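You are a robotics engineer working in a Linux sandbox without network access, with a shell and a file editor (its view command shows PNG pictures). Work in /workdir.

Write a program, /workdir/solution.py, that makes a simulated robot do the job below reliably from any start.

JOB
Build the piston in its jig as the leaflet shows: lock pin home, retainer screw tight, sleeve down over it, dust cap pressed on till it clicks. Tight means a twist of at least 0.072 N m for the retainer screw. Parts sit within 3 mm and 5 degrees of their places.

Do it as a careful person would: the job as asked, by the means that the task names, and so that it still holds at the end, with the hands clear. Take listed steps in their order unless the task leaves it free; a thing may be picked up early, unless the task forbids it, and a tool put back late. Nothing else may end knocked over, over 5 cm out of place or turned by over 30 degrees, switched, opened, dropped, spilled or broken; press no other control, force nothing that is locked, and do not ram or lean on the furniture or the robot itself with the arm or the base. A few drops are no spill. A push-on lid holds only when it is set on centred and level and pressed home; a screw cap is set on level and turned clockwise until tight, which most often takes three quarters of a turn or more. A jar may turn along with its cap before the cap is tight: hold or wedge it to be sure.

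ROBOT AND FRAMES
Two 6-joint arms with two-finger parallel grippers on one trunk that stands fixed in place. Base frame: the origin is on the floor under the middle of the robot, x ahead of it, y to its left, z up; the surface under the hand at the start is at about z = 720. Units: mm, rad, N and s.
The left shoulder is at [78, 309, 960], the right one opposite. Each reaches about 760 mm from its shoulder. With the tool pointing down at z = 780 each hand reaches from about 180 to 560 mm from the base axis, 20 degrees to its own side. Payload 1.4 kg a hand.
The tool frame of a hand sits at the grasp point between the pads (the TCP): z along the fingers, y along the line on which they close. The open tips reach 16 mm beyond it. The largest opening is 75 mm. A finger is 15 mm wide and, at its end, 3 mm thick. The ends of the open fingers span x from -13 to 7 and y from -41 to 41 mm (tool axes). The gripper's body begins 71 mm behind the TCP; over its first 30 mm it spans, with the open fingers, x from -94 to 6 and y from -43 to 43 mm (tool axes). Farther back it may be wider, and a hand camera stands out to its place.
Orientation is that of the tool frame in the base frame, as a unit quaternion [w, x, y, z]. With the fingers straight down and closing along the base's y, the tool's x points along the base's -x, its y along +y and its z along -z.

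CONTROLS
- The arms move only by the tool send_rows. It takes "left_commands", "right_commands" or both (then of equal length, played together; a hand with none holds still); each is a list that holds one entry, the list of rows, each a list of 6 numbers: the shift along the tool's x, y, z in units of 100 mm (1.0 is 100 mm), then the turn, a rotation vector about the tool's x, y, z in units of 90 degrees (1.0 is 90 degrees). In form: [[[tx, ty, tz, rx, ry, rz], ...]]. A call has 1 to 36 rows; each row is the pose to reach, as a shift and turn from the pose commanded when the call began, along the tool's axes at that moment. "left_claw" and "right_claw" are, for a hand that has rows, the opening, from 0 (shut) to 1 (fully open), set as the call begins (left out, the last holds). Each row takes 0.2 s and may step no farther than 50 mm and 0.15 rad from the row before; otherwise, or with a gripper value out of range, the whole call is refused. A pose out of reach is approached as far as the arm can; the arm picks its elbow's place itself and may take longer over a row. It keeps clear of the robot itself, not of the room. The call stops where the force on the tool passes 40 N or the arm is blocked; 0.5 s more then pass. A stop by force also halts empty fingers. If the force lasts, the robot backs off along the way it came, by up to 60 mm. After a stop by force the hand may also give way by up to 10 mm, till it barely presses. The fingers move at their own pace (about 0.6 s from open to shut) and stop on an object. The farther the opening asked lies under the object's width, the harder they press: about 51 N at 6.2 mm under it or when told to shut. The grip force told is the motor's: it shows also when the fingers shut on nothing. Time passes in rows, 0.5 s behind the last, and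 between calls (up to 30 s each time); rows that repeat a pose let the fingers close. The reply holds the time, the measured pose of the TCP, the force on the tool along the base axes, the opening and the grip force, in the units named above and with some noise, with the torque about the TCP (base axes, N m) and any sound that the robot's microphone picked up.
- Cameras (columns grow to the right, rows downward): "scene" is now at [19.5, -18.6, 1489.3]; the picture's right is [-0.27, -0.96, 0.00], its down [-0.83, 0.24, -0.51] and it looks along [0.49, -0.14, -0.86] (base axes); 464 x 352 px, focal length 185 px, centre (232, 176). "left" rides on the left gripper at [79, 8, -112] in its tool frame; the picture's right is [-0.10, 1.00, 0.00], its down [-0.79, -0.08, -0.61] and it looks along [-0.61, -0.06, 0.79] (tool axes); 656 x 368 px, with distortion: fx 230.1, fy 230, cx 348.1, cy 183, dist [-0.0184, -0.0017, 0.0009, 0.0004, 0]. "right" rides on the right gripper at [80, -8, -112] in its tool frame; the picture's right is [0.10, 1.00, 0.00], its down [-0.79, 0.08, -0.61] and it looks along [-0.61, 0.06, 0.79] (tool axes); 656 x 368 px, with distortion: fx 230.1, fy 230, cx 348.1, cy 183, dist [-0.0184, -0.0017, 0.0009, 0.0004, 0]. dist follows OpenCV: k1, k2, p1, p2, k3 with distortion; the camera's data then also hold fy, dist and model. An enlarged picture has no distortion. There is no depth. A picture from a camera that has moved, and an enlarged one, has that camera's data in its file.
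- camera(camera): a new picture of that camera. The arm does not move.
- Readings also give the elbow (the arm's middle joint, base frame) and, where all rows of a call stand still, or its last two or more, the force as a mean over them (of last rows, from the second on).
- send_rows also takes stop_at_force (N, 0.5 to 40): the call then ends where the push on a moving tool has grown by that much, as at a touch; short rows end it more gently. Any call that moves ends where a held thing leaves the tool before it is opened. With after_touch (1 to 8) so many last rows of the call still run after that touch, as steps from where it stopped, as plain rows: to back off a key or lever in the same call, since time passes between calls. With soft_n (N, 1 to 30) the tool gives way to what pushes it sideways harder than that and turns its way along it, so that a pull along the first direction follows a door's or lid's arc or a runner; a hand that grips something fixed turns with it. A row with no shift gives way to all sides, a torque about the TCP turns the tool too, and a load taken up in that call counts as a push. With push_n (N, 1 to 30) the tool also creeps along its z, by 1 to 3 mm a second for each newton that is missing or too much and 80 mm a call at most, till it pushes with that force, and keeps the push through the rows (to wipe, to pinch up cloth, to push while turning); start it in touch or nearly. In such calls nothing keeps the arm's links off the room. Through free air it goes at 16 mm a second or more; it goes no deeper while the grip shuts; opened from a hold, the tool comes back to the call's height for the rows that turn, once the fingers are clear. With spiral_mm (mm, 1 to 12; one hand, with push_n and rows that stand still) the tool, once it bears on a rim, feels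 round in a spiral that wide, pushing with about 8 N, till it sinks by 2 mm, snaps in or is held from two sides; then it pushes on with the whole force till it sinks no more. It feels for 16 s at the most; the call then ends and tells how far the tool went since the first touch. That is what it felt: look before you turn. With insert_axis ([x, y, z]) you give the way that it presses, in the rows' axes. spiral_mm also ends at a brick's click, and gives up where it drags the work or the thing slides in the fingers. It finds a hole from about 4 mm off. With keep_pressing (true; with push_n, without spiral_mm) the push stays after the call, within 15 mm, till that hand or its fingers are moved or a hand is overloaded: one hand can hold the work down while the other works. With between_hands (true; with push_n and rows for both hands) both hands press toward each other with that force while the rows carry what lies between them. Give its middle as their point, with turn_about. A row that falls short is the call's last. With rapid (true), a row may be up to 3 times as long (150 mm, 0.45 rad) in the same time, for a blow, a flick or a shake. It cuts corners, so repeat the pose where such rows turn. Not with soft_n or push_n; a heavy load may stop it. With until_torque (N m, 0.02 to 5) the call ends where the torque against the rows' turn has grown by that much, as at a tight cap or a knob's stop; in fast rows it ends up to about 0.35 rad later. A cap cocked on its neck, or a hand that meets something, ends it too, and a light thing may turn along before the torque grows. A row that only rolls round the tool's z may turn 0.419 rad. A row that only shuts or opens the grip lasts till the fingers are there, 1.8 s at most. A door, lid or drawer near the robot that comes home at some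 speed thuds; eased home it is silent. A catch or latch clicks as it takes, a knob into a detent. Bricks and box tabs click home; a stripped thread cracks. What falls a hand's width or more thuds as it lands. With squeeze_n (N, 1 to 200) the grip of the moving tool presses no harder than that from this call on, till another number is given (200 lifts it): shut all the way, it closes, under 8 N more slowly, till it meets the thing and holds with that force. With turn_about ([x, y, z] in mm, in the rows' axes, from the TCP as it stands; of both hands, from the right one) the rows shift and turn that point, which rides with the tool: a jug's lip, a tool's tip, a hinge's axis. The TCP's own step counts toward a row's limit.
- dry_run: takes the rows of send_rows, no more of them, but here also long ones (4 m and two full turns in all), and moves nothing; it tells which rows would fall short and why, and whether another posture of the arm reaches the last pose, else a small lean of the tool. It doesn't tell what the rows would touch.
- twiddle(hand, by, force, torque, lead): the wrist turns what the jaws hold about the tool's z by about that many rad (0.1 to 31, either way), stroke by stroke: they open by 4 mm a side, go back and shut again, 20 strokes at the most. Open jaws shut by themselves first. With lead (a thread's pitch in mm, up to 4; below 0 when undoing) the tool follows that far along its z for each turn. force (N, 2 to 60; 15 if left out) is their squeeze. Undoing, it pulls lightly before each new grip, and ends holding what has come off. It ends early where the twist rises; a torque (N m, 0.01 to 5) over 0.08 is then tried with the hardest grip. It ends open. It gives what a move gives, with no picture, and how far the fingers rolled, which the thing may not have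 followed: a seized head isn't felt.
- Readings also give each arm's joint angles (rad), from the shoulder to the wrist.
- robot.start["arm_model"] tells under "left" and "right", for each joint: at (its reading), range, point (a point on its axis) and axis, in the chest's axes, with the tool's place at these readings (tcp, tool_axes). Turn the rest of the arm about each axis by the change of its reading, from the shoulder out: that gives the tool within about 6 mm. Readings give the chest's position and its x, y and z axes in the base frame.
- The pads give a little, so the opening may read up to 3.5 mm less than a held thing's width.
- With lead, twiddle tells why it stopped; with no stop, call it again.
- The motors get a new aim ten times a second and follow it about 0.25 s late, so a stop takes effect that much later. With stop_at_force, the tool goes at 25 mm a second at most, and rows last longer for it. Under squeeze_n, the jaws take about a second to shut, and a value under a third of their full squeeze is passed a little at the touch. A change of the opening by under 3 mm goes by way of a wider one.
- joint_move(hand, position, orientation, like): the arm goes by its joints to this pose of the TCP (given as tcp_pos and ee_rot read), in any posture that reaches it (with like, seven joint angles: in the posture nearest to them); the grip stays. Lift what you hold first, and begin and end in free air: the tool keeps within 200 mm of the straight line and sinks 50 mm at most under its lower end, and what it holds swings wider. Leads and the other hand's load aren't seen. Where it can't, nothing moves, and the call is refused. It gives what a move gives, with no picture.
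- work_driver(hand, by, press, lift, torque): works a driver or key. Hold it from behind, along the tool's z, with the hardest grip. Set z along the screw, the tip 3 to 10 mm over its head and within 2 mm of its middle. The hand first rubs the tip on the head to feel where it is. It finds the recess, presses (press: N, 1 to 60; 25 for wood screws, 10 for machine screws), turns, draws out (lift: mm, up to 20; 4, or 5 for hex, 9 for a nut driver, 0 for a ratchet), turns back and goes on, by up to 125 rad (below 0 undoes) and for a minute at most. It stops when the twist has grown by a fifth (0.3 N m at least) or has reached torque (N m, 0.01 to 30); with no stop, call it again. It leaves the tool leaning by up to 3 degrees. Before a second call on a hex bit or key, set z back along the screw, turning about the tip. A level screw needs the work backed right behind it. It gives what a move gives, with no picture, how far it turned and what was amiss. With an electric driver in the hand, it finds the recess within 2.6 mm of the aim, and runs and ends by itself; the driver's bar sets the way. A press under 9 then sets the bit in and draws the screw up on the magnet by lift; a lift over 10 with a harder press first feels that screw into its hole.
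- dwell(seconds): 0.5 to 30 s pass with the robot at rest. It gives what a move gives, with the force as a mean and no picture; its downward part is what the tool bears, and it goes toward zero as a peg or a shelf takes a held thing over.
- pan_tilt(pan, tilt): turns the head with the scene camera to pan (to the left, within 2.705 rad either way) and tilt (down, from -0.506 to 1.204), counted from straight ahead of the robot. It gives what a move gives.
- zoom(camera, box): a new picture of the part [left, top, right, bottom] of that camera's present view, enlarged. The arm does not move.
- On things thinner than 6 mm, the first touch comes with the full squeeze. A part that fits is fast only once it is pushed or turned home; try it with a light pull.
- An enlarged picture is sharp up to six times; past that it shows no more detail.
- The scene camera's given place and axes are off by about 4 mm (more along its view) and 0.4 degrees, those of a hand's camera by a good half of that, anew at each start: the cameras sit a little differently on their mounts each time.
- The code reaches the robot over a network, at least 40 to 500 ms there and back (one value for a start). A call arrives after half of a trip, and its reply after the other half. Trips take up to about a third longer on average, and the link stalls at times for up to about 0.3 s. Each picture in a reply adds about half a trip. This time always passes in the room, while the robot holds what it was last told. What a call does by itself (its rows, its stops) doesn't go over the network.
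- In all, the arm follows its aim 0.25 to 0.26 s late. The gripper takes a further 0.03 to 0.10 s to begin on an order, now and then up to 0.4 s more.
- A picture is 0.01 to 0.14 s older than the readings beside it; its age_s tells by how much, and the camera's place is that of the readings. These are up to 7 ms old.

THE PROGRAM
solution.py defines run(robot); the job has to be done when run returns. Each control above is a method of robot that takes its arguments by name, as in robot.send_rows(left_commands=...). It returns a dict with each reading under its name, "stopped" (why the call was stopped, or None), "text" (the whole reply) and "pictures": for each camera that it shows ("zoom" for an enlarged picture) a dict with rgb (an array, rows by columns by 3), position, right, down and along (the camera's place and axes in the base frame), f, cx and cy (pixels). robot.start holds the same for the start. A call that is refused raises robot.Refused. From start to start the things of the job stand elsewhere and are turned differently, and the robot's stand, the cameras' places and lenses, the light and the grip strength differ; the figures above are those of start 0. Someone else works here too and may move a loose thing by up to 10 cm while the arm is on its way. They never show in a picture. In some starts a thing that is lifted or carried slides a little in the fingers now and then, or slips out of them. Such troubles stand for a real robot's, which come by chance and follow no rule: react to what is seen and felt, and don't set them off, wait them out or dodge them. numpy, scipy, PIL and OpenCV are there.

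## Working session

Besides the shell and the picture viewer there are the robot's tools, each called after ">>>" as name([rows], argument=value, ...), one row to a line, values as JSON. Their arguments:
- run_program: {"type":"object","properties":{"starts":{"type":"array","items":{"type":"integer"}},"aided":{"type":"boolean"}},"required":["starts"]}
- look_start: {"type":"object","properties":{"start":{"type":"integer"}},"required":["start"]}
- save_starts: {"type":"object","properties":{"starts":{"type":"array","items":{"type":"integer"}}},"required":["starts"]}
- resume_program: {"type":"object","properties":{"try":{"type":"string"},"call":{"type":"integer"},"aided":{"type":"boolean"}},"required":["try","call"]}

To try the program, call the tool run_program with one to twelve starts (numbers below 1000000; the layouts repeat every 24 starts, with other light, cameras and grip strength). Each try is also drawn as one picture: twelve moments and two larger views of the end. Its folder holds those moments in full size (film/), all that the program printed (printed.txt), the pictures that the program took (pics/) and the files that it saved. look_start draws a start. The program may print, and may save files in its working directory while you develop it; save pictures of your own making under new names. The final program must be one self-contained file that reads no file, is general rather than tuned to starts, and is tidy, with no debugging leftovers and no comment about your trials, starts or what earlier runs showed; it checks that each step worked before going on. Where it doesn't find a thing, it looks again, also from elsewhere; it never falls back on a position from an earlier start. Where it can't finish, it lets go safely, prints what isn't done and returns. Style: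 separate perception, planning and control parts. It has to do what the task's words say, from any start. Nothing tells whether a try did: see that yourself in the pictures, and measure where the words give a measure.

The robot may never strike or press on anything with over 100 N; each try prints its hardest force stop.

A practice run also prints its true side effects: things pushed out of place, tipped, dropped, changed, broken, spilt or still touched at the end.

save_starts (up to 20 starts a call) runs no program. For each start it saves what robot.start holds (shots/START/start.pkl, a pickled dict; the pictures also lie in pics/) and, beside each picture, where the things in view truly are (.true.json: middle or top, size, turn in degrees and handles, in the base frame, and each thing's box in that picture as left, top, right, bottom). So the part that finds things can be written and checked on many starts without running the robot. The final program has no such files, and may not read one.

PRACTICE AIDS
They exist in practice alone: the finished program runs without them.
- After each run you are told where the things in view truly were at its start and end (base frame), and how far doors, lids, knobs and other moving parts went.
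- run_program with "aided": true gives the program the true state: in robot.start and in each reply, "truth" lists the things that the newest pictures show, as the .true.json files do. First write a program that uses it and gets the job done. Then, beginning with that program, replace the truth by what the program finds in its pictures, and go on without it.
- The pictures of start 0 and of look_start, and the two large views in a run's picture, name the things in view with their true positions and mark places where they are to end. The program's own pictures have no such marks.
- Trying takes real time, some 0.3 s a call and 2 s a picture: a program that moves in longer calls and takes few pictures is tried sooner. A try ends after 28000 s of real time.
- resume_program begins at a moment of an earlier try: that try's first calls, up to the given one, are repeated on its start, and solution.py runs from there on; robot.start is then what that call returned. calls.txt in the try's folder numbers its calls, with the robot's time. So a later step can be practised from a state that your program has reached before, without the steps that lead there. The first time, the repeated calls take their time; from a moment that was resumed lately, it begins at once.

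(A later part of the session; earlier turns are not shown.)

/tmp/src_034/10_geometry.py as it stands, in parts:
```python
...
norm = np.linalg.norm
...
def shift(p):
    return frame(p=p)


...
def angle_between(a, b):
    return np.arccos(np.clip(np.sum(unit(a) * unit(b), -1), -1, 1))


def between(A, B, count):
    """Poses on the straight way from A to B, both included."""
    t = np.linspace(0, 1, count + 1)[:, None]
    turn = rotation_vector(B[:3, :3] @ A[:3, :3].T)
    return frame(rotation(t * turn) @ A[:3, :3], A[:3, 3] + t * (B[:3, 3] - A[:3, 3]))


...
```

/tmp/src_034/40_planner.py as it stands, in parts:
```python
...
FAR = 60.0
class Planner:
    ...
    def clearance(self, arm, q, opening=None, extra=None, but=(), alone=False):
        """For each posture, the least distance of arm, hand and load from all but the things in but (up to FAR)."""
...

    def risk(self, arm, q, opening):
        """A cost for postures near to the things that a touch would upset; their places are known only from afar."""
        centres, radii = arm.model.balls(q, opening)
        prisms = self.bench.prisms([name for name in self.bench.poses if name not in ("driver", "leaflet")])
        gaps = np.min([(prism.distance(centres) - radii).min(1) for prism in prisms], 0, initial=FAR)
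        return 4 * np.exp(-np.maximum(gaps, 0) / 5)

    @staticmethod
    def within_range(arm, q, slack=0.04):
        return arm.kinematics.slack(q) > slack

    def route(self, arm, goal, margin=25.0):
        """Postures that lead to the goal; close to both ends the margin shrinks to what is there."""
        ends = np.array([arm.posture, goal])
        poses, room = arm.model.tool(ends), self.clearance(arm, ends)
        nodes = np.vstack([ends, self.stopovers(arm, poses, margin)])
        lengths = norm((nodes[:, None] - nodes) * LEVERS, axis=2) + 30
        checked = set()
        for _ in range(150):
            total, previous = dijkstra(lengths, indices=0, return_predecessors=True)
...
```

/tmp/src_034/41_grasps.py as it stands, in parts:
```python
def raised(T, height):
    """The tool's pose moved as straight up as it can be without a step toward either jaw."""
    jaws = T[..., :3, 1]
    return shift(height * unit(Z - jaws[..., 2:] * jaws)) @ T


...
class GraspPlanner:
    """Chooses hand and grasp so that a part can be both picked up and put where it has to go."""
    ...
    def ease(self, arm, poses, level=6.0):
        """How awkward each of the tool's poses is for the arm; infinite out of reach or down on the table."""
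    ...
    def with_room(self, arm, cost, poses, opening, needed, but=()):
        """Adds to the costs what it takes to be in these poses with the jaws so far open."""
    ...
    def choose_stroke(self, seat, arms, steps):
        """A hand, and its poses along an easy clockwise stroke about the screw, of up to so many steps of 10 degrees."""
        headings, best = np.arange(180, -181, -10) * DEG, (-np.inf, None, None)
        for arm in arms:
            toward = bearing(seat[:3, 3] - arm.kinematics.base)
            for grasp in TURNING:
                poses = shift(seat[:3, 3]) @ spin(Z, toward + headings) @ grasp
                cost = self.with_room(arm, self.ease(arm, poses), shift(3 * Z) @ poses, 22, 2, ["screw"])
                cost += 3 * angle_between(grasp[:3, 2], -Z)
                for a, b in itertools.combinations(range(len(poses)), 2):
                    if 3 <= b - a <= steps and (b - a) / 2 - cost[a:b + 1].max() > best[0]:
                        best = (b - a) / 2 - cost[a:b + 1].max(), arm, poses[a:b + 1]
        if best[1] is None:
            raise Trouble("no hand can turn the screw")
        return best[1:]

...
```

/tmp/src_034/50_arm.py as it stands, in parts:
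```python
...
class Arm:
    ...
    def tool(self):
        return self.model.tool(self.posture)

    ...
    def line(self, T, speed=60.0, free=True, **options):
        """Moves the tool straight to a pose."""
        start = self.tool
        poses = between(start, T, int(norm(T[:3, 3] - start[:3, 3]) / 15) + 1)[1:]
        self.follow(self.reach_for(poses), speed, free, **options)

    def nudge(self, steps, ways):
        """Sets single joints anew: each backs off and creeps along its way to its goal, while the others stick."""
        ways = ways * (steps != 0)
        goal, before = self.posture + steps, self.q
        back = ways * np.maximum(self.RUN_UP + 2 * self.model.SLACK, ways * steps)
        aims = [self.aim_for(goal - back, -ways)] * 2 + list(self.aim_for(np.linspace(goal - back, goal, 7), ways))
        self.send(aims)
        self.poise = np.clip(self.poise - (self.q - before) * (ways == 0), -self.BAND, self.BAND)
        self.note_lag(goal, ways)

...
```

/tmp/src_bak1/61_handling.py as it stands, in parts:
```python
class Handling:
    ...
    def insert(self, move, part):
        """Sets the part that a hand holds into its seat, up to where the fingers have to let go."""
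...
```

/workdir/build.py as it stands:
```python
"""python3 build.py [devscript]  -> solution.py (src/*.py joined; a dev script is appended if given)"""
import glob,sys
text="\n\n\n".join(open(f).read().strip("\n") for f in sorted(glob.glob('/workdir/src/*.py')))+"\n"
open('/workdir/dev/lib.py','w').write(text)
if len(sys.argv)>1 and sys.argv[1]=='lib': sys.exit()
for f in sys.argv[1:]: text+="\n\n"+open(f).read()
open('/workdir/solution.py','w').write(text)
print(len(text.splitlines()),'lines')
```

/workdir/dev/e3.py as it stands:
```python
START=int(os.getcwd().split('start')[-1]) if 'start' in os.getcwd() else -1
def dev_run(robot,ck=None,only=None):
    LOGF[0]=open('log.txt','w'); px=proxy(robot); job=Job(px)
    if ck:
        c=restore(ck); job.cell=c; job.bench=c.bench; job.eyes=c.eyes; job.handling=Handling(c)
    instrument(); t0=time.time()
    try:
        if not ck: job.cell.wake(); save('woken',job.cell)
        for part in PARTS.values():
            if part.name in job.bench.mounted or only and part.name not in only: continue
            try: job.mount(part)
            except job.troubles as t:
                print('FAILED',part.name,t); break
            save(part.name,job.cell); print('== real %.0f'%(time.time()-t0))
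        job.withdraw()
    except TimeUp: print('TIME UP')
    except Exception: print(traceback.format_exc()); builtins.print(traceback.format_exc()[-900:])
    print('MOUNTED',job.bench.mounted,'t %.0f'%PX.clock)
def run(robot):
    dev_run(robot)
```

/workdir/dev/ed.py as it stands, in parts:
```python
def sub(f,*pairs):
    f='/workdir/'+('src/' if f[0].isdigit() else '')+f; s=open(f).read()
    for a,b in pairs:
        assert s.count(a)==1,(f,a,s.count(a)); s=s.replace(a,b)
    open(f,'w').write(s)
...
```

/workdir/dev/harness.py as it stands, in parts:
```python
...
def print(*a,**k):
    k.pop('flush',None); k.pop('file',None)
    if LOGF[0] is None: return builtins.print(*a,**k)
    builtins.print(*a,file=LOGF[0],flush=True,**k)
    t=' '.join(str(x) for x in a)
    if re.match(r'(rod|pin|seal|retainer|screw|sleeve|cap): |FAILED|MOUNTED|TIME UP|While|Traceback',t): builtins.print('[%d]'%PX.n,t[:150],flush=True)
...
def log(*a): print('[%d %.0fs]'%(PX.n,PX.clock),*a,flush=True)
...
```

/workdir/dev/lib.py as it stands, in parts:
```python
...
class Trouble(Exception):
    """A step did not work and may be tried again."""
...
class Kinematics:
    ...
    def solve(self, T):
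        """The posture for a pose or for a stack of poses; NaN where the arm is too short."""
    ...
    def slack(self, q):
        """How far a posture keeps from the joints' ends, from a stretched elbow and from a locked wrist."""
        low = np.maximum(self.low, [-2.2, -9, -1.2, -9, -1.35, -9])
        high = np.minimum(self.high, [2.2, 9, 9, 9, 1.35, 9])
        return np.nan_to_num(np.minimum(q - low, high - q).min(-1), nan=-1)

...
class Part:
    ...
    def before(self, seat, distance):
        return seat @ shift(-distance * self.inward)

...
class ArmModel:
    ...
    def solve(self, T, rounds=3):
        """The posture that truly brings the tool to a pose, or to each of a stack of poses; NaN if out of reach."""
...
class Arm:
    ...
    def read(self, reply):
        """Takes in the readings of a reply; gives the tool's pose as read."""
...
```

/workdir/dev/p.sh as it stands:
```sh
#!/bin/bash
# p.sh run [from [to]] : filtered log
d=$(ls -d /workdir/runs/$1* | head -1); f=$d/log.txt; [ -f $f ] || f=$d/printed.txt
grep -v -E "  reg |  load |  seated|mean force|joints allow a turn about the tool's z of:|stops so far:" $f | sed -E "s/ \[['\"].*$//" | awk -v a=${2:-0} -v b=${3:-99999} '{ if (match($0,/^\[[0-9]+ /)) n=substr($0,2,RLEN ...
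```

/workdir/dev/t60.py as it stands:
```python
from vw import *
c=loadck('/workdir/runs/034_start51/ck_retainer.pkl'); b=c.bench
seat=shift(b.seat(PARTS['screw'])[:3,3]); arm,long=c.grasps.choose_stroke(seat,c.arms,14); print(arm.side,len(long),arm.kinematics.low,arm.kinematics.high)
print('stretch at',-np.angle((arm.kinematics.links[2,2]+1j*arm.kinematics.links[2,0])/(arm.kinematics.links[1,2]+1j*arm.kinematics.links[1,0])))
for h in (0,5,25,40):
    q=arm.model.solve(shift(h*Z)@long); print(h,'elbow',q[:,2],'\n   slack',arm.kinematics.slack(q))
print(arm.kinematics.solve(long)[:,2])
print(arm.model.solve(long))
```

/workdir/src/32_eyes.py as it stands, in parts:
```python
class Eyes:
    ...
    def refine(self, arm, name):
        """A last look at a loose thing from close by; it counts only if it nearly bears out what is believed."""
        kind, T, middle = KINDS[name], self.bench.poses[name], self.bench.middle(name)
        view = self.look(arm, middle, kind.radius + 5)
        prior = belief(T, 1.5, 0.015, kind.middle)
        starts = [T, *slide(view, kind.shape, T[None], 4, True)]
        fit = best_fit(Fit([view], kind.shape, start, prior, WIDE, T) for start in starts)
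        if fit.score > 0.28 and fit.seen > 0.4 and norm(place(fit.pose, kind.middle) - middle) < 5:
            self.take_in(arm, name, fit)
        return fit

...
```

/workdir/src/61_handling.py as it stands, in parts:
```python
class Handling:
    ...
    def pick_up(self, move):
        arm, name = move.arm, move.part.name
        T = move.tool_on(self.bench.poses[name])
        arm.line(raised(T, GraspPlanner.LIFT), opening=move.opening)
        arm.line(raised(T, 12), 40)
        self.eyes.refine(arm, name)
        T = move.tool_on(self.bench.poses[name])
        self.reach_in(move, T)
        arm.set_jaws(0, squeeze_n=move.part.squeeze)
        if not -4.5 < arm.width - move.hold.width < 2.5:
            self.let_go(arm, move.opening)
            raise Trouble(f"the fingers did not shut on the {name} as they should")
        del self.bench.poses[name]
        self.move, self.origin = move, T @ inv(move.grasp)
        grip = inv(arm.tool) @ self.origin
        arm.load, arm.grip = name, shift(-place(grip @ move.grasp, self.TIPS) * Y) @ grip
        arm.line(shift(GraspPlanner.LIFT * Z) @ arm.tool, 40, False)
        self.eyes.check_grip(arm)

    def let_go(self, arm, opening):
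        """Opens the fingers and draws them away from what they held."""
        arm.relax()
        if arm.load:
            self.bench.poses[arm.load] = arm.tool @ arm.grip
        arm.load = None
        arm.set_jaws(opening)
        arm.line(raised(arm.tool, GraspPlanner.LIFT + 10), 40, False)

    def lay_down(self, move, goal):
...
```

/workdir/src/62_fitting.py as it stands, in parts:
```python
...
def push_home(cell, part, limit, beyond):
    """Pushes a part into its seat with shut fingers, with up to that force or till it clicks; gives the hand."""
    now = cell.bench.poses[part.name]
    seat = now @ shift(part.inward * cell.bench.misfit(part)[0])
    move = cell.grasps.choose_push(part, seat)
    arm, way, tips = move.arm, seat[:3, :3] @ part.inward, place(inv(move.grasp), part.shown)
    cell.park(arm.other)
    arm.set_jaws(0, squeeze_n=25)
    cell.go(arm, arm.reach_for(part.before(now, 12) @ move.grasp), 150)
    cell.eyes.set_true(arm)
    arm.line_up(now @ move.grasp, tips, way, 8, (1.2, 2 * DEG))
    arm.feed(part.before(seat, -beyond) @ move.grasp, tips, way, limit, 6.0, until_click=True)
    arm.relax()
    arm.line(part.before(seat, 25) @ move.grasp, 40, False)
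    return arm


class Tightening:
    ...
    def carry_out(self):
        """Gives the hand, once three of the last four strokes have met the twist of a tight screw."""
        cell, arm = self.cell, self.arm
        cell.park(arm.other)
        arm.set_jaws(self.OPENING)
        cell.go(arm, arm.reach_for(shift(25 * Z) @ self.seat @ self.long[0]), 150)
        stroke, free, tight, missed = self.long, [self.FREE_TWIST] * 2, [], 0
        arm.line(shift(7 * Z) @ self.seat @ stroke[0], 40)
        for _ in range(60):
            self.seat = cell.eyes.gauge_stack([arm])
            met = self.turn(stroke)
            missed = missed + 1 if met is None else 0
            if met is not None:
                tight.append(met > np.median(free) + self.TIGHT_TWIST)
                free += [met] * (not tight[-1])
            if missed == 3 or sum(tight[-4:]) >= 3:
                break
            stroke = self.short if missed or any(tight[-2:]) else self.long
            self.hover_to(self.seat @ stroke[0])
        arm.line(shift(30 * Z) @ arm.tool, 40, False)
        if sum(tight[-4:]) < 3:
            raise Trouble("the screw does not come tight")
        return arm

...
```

```bash
cd /workdir; grep -h "refine" runs/02*/log.txt runs/02*/printed.txt runs/030*/printed.txt 2>/dev/null | sed -E 's/.*refine (\w+) score ([0-9.]+) seen ([0-9.]+).*/\1 \2 \3/' | sort -k2,2n | head -14 | tr '\n' ';'; echo; grep -n "clearance(\|within_range" src/*.py | cut -c1-170; W=190 X="NOTHING" dev/p.sh 034_start51 590 641
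```

```text
sleeve 0.28 1.00;pin 0.35 1.00;pin 0.36 1.00;seal 0.36 1.00;seal 0.36 1.00;pin 0.37 1.00;pin 0.37 1.00;cap 0.38 0.93;retainer 0.39 0.18;pin 0.40 1.00;pin 0.40 1.00;pin 0.42 1.00;rod 0.42 0.90;rod 0.42 1.00;
src/40_planner.py:29:    def clearance(self, arm, q, opening=None, extra=None, but=(), alone=False):
src/40_planner.py:33:        ok = self.within_range(arm, q)
src/40_planner.py:61:    def within_range(arm, q, slack=0.04):
src/40_planner.py:67:        poses, room = arm.model.tool(ends), self.clearance(arm, ends)
src/40_planner.py:82:                    if (self.clearance(arm, q) < np.minimum(margin, (room - 1.5 + 0.25 * away).min(1))).any():
src/40_planner.py:104:        return q[self.clearance(arm, q) > needed][:70]
src/40_planner.py:114:        q = q[self.within_range(arm, q, 0.1)]
src/40_planner.py:115:        q = q[self.clearance(arm, q) > margin]
src/41_grasps.py:60:            room = self.planner.clearance(arm, q, opening, NO_BALLS, but, True)
src/41_grasps.py:227:        room = np.minimum(self.planner.clearance(arm, arm.model.solve(tools), extra=NO_BALLS, alone=True), 0)
src/61_handling.py:46:        opening = OPEN if self.planner.clearance(arm, above[:-1], OPEN).max() > 7 else least
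src/61_handling.py:49:        self.cell.go(arm, above[np.minimum(self.planner.clearance(arm, above), 7).argmax()])
src/61_handling.py:57:        room, blocked = self.planner.clearance(arm, arc, extra=NO_BALLS, alone=True), 0
src/61_handling.py:123:            if arm.load and self.planner.clearance(arm, arm.posture)[0] > -1:
src/61_handling.py:125:            elif arm.load or self.planner.clearance(arm, arm.posture)[0] < 5:
src/62_fitting.py:40:        if cell.planner.clearance(arm, arm.reach_for(self.tool_at(self.short)), extra=NO_BALLS, alone=True)[0] < -1.5:
[591 1347s] line_up True lead 1 miss [ 0.94 -0.43 -0.31  0.01 -0.15 -0.26]
[595 1347s] measure sleeve tip [ 0.65 -0.48 41.71] axis [-0.29  0.28] spin 10.2
[597 1354s] line_up True lead 1 miss [ 0.51 -0.54 -0.4  -0.02 -0.15 -0.37]
[601 1354s] measure sleeve tip [ 0.63 -0.34 41.53] axis [-0.23  0.28] spin 10.3
[601 1354s] line_up False lead 1 miss [ 1.2  -1.2  -0.48 -0.1  -0.23 -0.34]
[602 1358s] advance (1.0,) off [-2.58  1.4   3.63] rot [0.14 0.37 0.38]
[603 1360s] advance (3.0,) off [-2.69  1.13  3.44] rot [0.14 0.38 0.36]
[608 1362s] measure sleeve tip [-1.6   2.18 36.85] axis [ 0.1  -0.15] spin 10.3
[610 1367s] line l off [-0.34  0.73  0.31] rot [0.06 0.07 0.14]
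[615 1379s] measure sleeve tip [ 0.79  0.04 45.95] axis [-0.4   0.11] spin 10.0
[619 1394s] line_up True lead 1 miss [-0.87 -0.21 -0.18 -0.28 -0.31 -0.28]
[623 1394s] measure sleeve tip [-1.49  0.2  38.43] axis [ 3.45 -1.72] spin 10.3
[624 1402s] line l off [ 2.96  0.03 -1.87] rot [0.14 0.22 0.03]
[628 1412s] line_up True lead 1 miss [ 0.89 -0.43 -0.02 -0.09 -0.46 -0.03]
[632 1412s] measure sleeve tip [ 0.76 -0.66 40.4 ] axis [-0.27  1.07] spin 10.1
[632 1412s] line_up False lead 1 miss [ 0.43 -0.58  0.1   0.62  0.08 -0.07]
[633 1416s] advance (1.0,) off [-0.54 -0.1   2.49] rot [-0.67 -0.07  0.08]
[634 1418s] advance (3.0,) off [-0.5  -0.22  1.65] rot [-0.66 -0.04  0.08]
[635 1420s]   lean F 0.0 off [ 1.05 -0.23 -0.31] rot [ 0.01 -0.13  0.03] read [-0.4 -1.1  0.4]
[636 1422s]   lean F 0.0 off [1.89 1.51 0.46] rot [-0.21 -0.26  0.2 ] read [ 0.4  0.3 -0.1]
[637 1424s]   lean F 0.0 off [ 0.99 -0.47  2.88] rot [-0.19 -0.22  0.  ] read [-0.5  0.3  1.7]
[638 1426s]   lean F 0.0 off [1.67 1.2  0.52] rot [0.   0.02 0.17] read [-0.3 -0.1  0.3]
[639 1428s]   lean F 0.0 off [ 1.14 -0.7   2.37] rot [-0.11 -0.13 -0.01] read [ 2.4 -0.7  0.1]
[640 1430s]   lean F 1.2 off [1.83 1.86 1.08] rot [ 0.14 -0.05  0.16] read [ 1.6 -0.5  5. ]
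[640 1430s] feed None left 0.1
```

```bash
cd /workdir; python3 - <<'EOF'
import sys; sys.path.insert(0,'dev')
from ed import *
sub('40_planner.py',
 ('''    def clearance(self, arm, q, opening=None, extra=None, but=(), alone=False):
        """For each posture, the least distance of arm, hand and load from all but the things in but (up to FAR)."""
''','''    def clearance(self, arm, q, opening=None, extra=None, but=(), alone=False, slack=0.04):
        """For each posture, the least distance of arm, hand and load from all but the things in but (up to FAR).

        It is -FAR for a posture that has less than that slack to the ends of the arm's range.
        """
'''),
 ("ok = self.within_range(arm, q)","ok = arm.kinematics.slack(q) > slack"),
 ('''    @staticmethod
    def within_range(arm, q, slack=0.04):
        return arm.kinematics.slack(q) > slack

''','''    def room(self, arm, q):
        """The clearance of postures that the arm is known to reach."""
        return self.clearance(arm, q, slack=-0.5)

'''),
 ("arm.model.tool(ends), self.clearance(arm, ends)","arm.model.tool(ends), self.room(arm, ends)"),
 ("if (self.clearance(arm, q) < np.minimum(margin","if (self.room(arm, q) < np.minimum(margin"),
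 ('''        q = q[self.within_range(arm, q, 0.1)]
        q = q[self.clearance(arm, q) > margin]
''','''        q = q[self.clearance(arm, q, slack=0.1) > margin]
'''))
sub('41_grasps.py',
 ('''                cost = self.with_room(arm, self.ease(arm, poses), shift(3 * Z) @ poses, 22, 2, ["screw"])
                cost += 3 * angle_between(grasp[:3, 2], -Z)
''','''                cost = self.ease(arm, poses) + 3 * angle_between(grasp[:3, 2], -Z)
                for height in (3, 30):
                    cost = self.with_room(arm, cost, shift(height * Z) @ poses, 22, 2, ["screw"])
'''))
sub('50_arm.py',
 ('''    def nudge(self, steps, ways):''','''    def draw_back(self, T):
        """Moves the tool away from what it may touch, straight toward a pose, as far as the arm reaches."""
        poses = between(self.tool, T, 4)[:0:-1]
        self.line(poses[np.argmax(self.kinematics.slack(self.model.solve(poses)) > -0.02)], 40, False)

    def nudge(self, steps, ways):'''))
sub('61_handling.py',
 ("        arm.line(shift(GraspPlanner.LIFT * Z) @ arm.tool, 40, False)\n","        arm.draw_back(shift(GraspPlanner.LIFT * Z) @ arm.tool)\n"),
 ("        arm.line(raised(arm.tool, GraspPlanner.LIFT + 10), 40, False)\n","        arm.draw_back(raised(arm.tool, GraspPlanner.LIFT + 10))\n"),
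 ('''            if arm.load and self.planner.clearance(arm, arm.posture)[0] > -1:
''','''            room = self.planner.room(arm, arm.posture)[0]
            if arm.load and room > -1:
'''),
 ("elif arm.load or self.planner.clearance(arm, arm.posture)[0] < 5:","elif arm.load or room < 5:"))
sub('62_fitting.py',
 ("    arm.line(part.before(seat, 25) @ move.grasp, 40, False)\n","    arm.draw_back(part.before(seat, 25) @ move.grasp)\n"),
 ("        arm.line(shift(30 * Z) @ arm.tool, 40, False)\n","        arm.draw_back(shift(30 * Z) @ arm.tool)\n"))
sub('32_eyes.py',
 ('''        if fit.score > 0.28 and fit.seen > 0.4 and norm(''','''        if fit.score < 0.15 and fit.seen > 0.6:
            raise Trouble(f"the {name} is no longer there")
        if fit.score > 0.28 and fit.seen > 0.4 and norm('''))
EOF
grep -n "def between" -A8 src/10_geometry.py; W=200 X="line_up|lean|line [lr]|advance" dev/p.sh 034_start46 55 130;  W=200 X="line_up|lean|line [lr]|advance" dev/p.sh 034_start46 575 625
```

```text
92:def between(A, B, count):
93-    """Poses on the straight way from A to B, both included."""
94-    t = np.linspace(0, 1, count + 1)[:, None]
95-    turn = rotation_vector(B[:3, :3] @ A[:3, :3].T)
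96-    return frame(rotation(t * turn) @ A[:3, :3], A[:3, 3] + t * (B[:3, 3] - A[:3, 3]))
97-
98-
99-DOWN = spin(Y, np.pi)
100-
[55 170s] examine rod right  0.6 at [ 588.57 -195.96  741.38] [ 0.32 -0.94  0.07] moved [3.68 1.28 0.  ] turn [ 0.63 -0.89 -0.18] dz -2.9 scores [0.6]
[58 175s] refine rod score 0.62 seen 1.00 moved [-2.76 -0.35  0.  ] turn [-0.15  0.84  0.28] dz 2.4
[67 195s] jaws r 0 -> 46.1
   [reply 70] stopped in row 16 (right hand): the held thing left the tool; the commanded pose is now the measured one heard None False
rod: the rod slipped out of the fingers
[85 211s] likely rod [[524.0, -238.0, 736.0]]
[86 228s] jaws r 75.0 -> 75.1
[88 234s] examine rod right {'fallen': True} 0.52 at [ 523.85 -236.08  735.82] [-0.24 -0.94  0.26] moved [-0.64  1.56  0.04] turn [ 0.13  0.74 -1.08] dz 3.5 scores [0.22 0.52 0.27 0.28 0.23 0.34 0.24 
[88 234s] choose rod right hold 0 LAY cost 6.6 spare 17 skew 0 tilt 8 slope 6 | tilt 10 slope 9
[90 256s] examine rod right  0.5 at [ 523.25 -237.    735.82] [-0.24 -0.93  0.26] moved [-0.6  -0.92  0.  ] turn [-0.09  0.12 -0.32] dz -0.2 scores [0.5  0.24 0.5  0.29 0.28]
[93 268s] refine rod score 0.53 seen 1.00 moved [ 0.42 -0.48  0.  ] turn [-0.2  -0.09  0.31] dz -0.3
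[96 275s] jaws r 0 -> 45.7
[103 295s] jaws r 65.1 -> 65.4
[104 299s] choose rod right hold 0 seat cost 3.3 spare 17 skew 0 tilt -34 slope 0 | tilt 40 slope 0
[105 302s] jaws r 75.0 -> 75.0
[108 312s] examine rod right  0.53 at [301.05 -55.89 735.82] [ 0.49 -0.83  0.26] moved [1.05 4.11 0.  ] turn [-0.84  1.5  -0.02] dz 1.3 scores [0.53 0.24 0.53 0.27 0.25]
[111 323s] refine rod score 0.53 seen 1.00 moved [0.37 0.08 0.  ] turn [-0.01 -0.16  0.09] dz 0.1
[113 328s] jaws r 0 -> 45.9
[121 351s] measure rod tip [-8.19 -2.58 71.87] axis [1.72 0.76] spin -0.3
[126 355s] measure rod tip [ 1.75  0.88 69.99] axis [ 0.1  -0.21] spin 1.0
[575 1385s] examine sleeve right  0.7 at [341.25  82.12 746.24] [-0.01 -0.01  1.  ] moved [1.42 0.69 0.  ] turn [ 0.36 -0.37 -0.03] dz 1.1 scores [0.7]
[578 1390s] refine sleeve score 0.49 seen 1.00 moved [-1.27  0.58  0.  ] turn [-0.31  0.34 -0.  ] dz 0.3
[580 1395s] jaws r 0 -> 57.4
   [reply 583] stopped in row 10 (right hand): the held thing left the tool; the commanded pose is now the measured one heard None False
sleeve: the sleeve slipped out of the fingers
[598 1409s] likely sleeve [[338.0, 72.0, 747.0]]
[599 1422s] jaws l 75.0 -> 74.7
[601 1427s] examine sleeve left {'fallen': True} 0.55 at [338.81  70.27 746.1 ] [ 0.01 -0.    1.  ] moved [ 0.92 -1.35 -0.46] turn [0.14 0.49 4.67] dz 0.1 scores [0.55 0.27 0.32 0.31 0.24 0.22]
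[601 1427s] choose sleeve right hold 0 seat cost 2.1 spare 15 skew 0 tilt 9 slope 0 | tilt 10 slope 0
[603 1440s] jaws r 75.0 -> 74.8
[605 1447s] examine sleeve right  0.5 at [338.8  72.7 746.1] [ 0.   -0.01  1.  ] moved [-0.01  2.42  0.  ] turn [ 0.34 -0.2  -0.59] dz -0.2 scores [0.5]
[608 1452s] refine sleeve score 0.47 seen 1.00 moved [-0.54  0.37  0.  ] turn [0.11 1.25 0.01] dz 0.5
[610 1457s] jaws r 0 -> 57.4
[618 1478s] measure sleeve tip [ 0.02 -0.89 46.81] axis [ 0.3  -0.06] spin -29.9
```

```bash
cd /workdir; cat > dev/t61.py <<'EOF'
import sys,re,glob,numpy as np
for d in sorted(sum([glob.glob('/workdir/runs/%s*'%a) for a in sys.argv[1:]],[])):
    M=[(int(m.group(1)),m.group(2)) for m in re.finditer(r'\] stroke (\d+) met (\S+)',open(d+'/log.txt').read())]
    v=[float(b) for a,b in M if b!='None']
    print(d.split('/')[-1],'n',len(M),'lost',sum(b=='None' for a,b in M),'free median %.3f max %.3f'%(np.median(v[:-4]),max(v[:-4])),'last',[b for a,b in M[-5:]])
EOF
python3 dev/t61.py 032 033 034
```

```text
032_start12 n 28 lost 0 free median 0.091 max 0.186 last ['0.108', '0.16', '0.143', '0.165', '0.184']
032_start13 n 19 lost 1 free median 0.060 max 0.086 last ['0.094', '0.14', '0.145', 'None', '0.178']
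032_start14 n 18 lost 0 free median 0.060 max 0.088 last ['0.068', '0.069', '0.174', '0.202', '0.214']
032_start15 n 19 lost 0 free median 0.087 max 0.119 last ['0.087', '0.143', '0.171', '0.177', '0.192']
032_start16 n 20 lost 0 free median 0.075 max 0.120 last ['0.094', '0.103', '0.194', '0.229', '0.219']
032_start17 n 18 lost 0 free median 0.075 max 0.099 last ['0.07', '0.089', '0.167', '0.165', '0.149']
033_start18 n 18 lost 0 free median 0.080 max 0.096 last ['0.087', '0.048', '0.136', '0.179', '0.209']
033_start19 n 20 lost 0 free median 0.071 max 0.130 last ['0.073', '0.103', '0.15', '0.156', '0.179']
033_start20 n 18 lost 0 free median 0.065 max 0.081 last ['0.073', '0.072', '0.174', '0.134', '0.255']
033_start21 n 21 lost 2 free median 0.051 max 0.071 last ['0.031', '0.077', '0.19', '0.14', '0.123']
033_start22 n 18 lost 0 free median 0.050 max 0.092 last ['0.059', '0.055', '0.138', '0.249', '0.229']
033_start23 n 18 lost 0 free median 0.080 max 0.104 last ['0.1', '0.061', '0.151', '0.205', '0.21']
034_start34 n 20 lost 1 free median 0.058 max 0.100 last ['0.045', '0.046', '0.142', '0.181', '0.177']
034_start37 n 19 lost 0 free median 0.088 max 0.114 last ['0.085', '0.15', '0.176', '0.136', '0.207']
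034_start42 n 24 lost 2 free median 0.082 max 0.120 last ['0.112', '0.219', '0.166', '0.109', '0.157']
034_start46 n 18 lost 0 free median 0.075 max 0.116 last ['0.071', '0.06', '0.191', '0.169', '0.2']
034_start51 n 18 lost 0 free median 0.037 max 0.061 last ['0.061', '0.057', '0.118', '0.213', '0.214']
034_start73 n 18 lost 0 free median 0.061 max 0.091 last ['0.058', '0.089', '0.131', '0.205', '0.19']
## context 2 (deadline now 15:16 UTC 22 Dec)
src/*.py = final-form pieces; `python3 build.py [dev script]` joins them into solution.py (and dev/lib.py). Closed-form IK in src/22_kinematics.py.
ILC test (runs 013/014): approach of 20 mm in 8 rows with all joints moving >=0.8 deg repeats to ~0.5 mm/axis (0.1-0.2 deg per joint); twist/reversal do not help -> tap, check depth, retry.
```

```bash
cd /workdir; python3 build.py dev/harness.py dev/e3.py; rm -rf /tmp/src_035; cp -r src /tmp/src_035; cd dev; python3 t60.py | head -3
```

```text
3037 lines
left 15 [-3.02 -1.54 -1.54 -3.11 -1.54 -2.06] [ 2.58  2.06  1.48 -0.03  1.54  2.06]
stretch at -1.3304896109841513
0 elbow [-0.88 -0.77 -0.69 -0.62 -0.58 -0.54 -0.52 -0.51 -0.52 -0.53 -0.56 -0.61 -0.67 -0.75 -0.85] 
```

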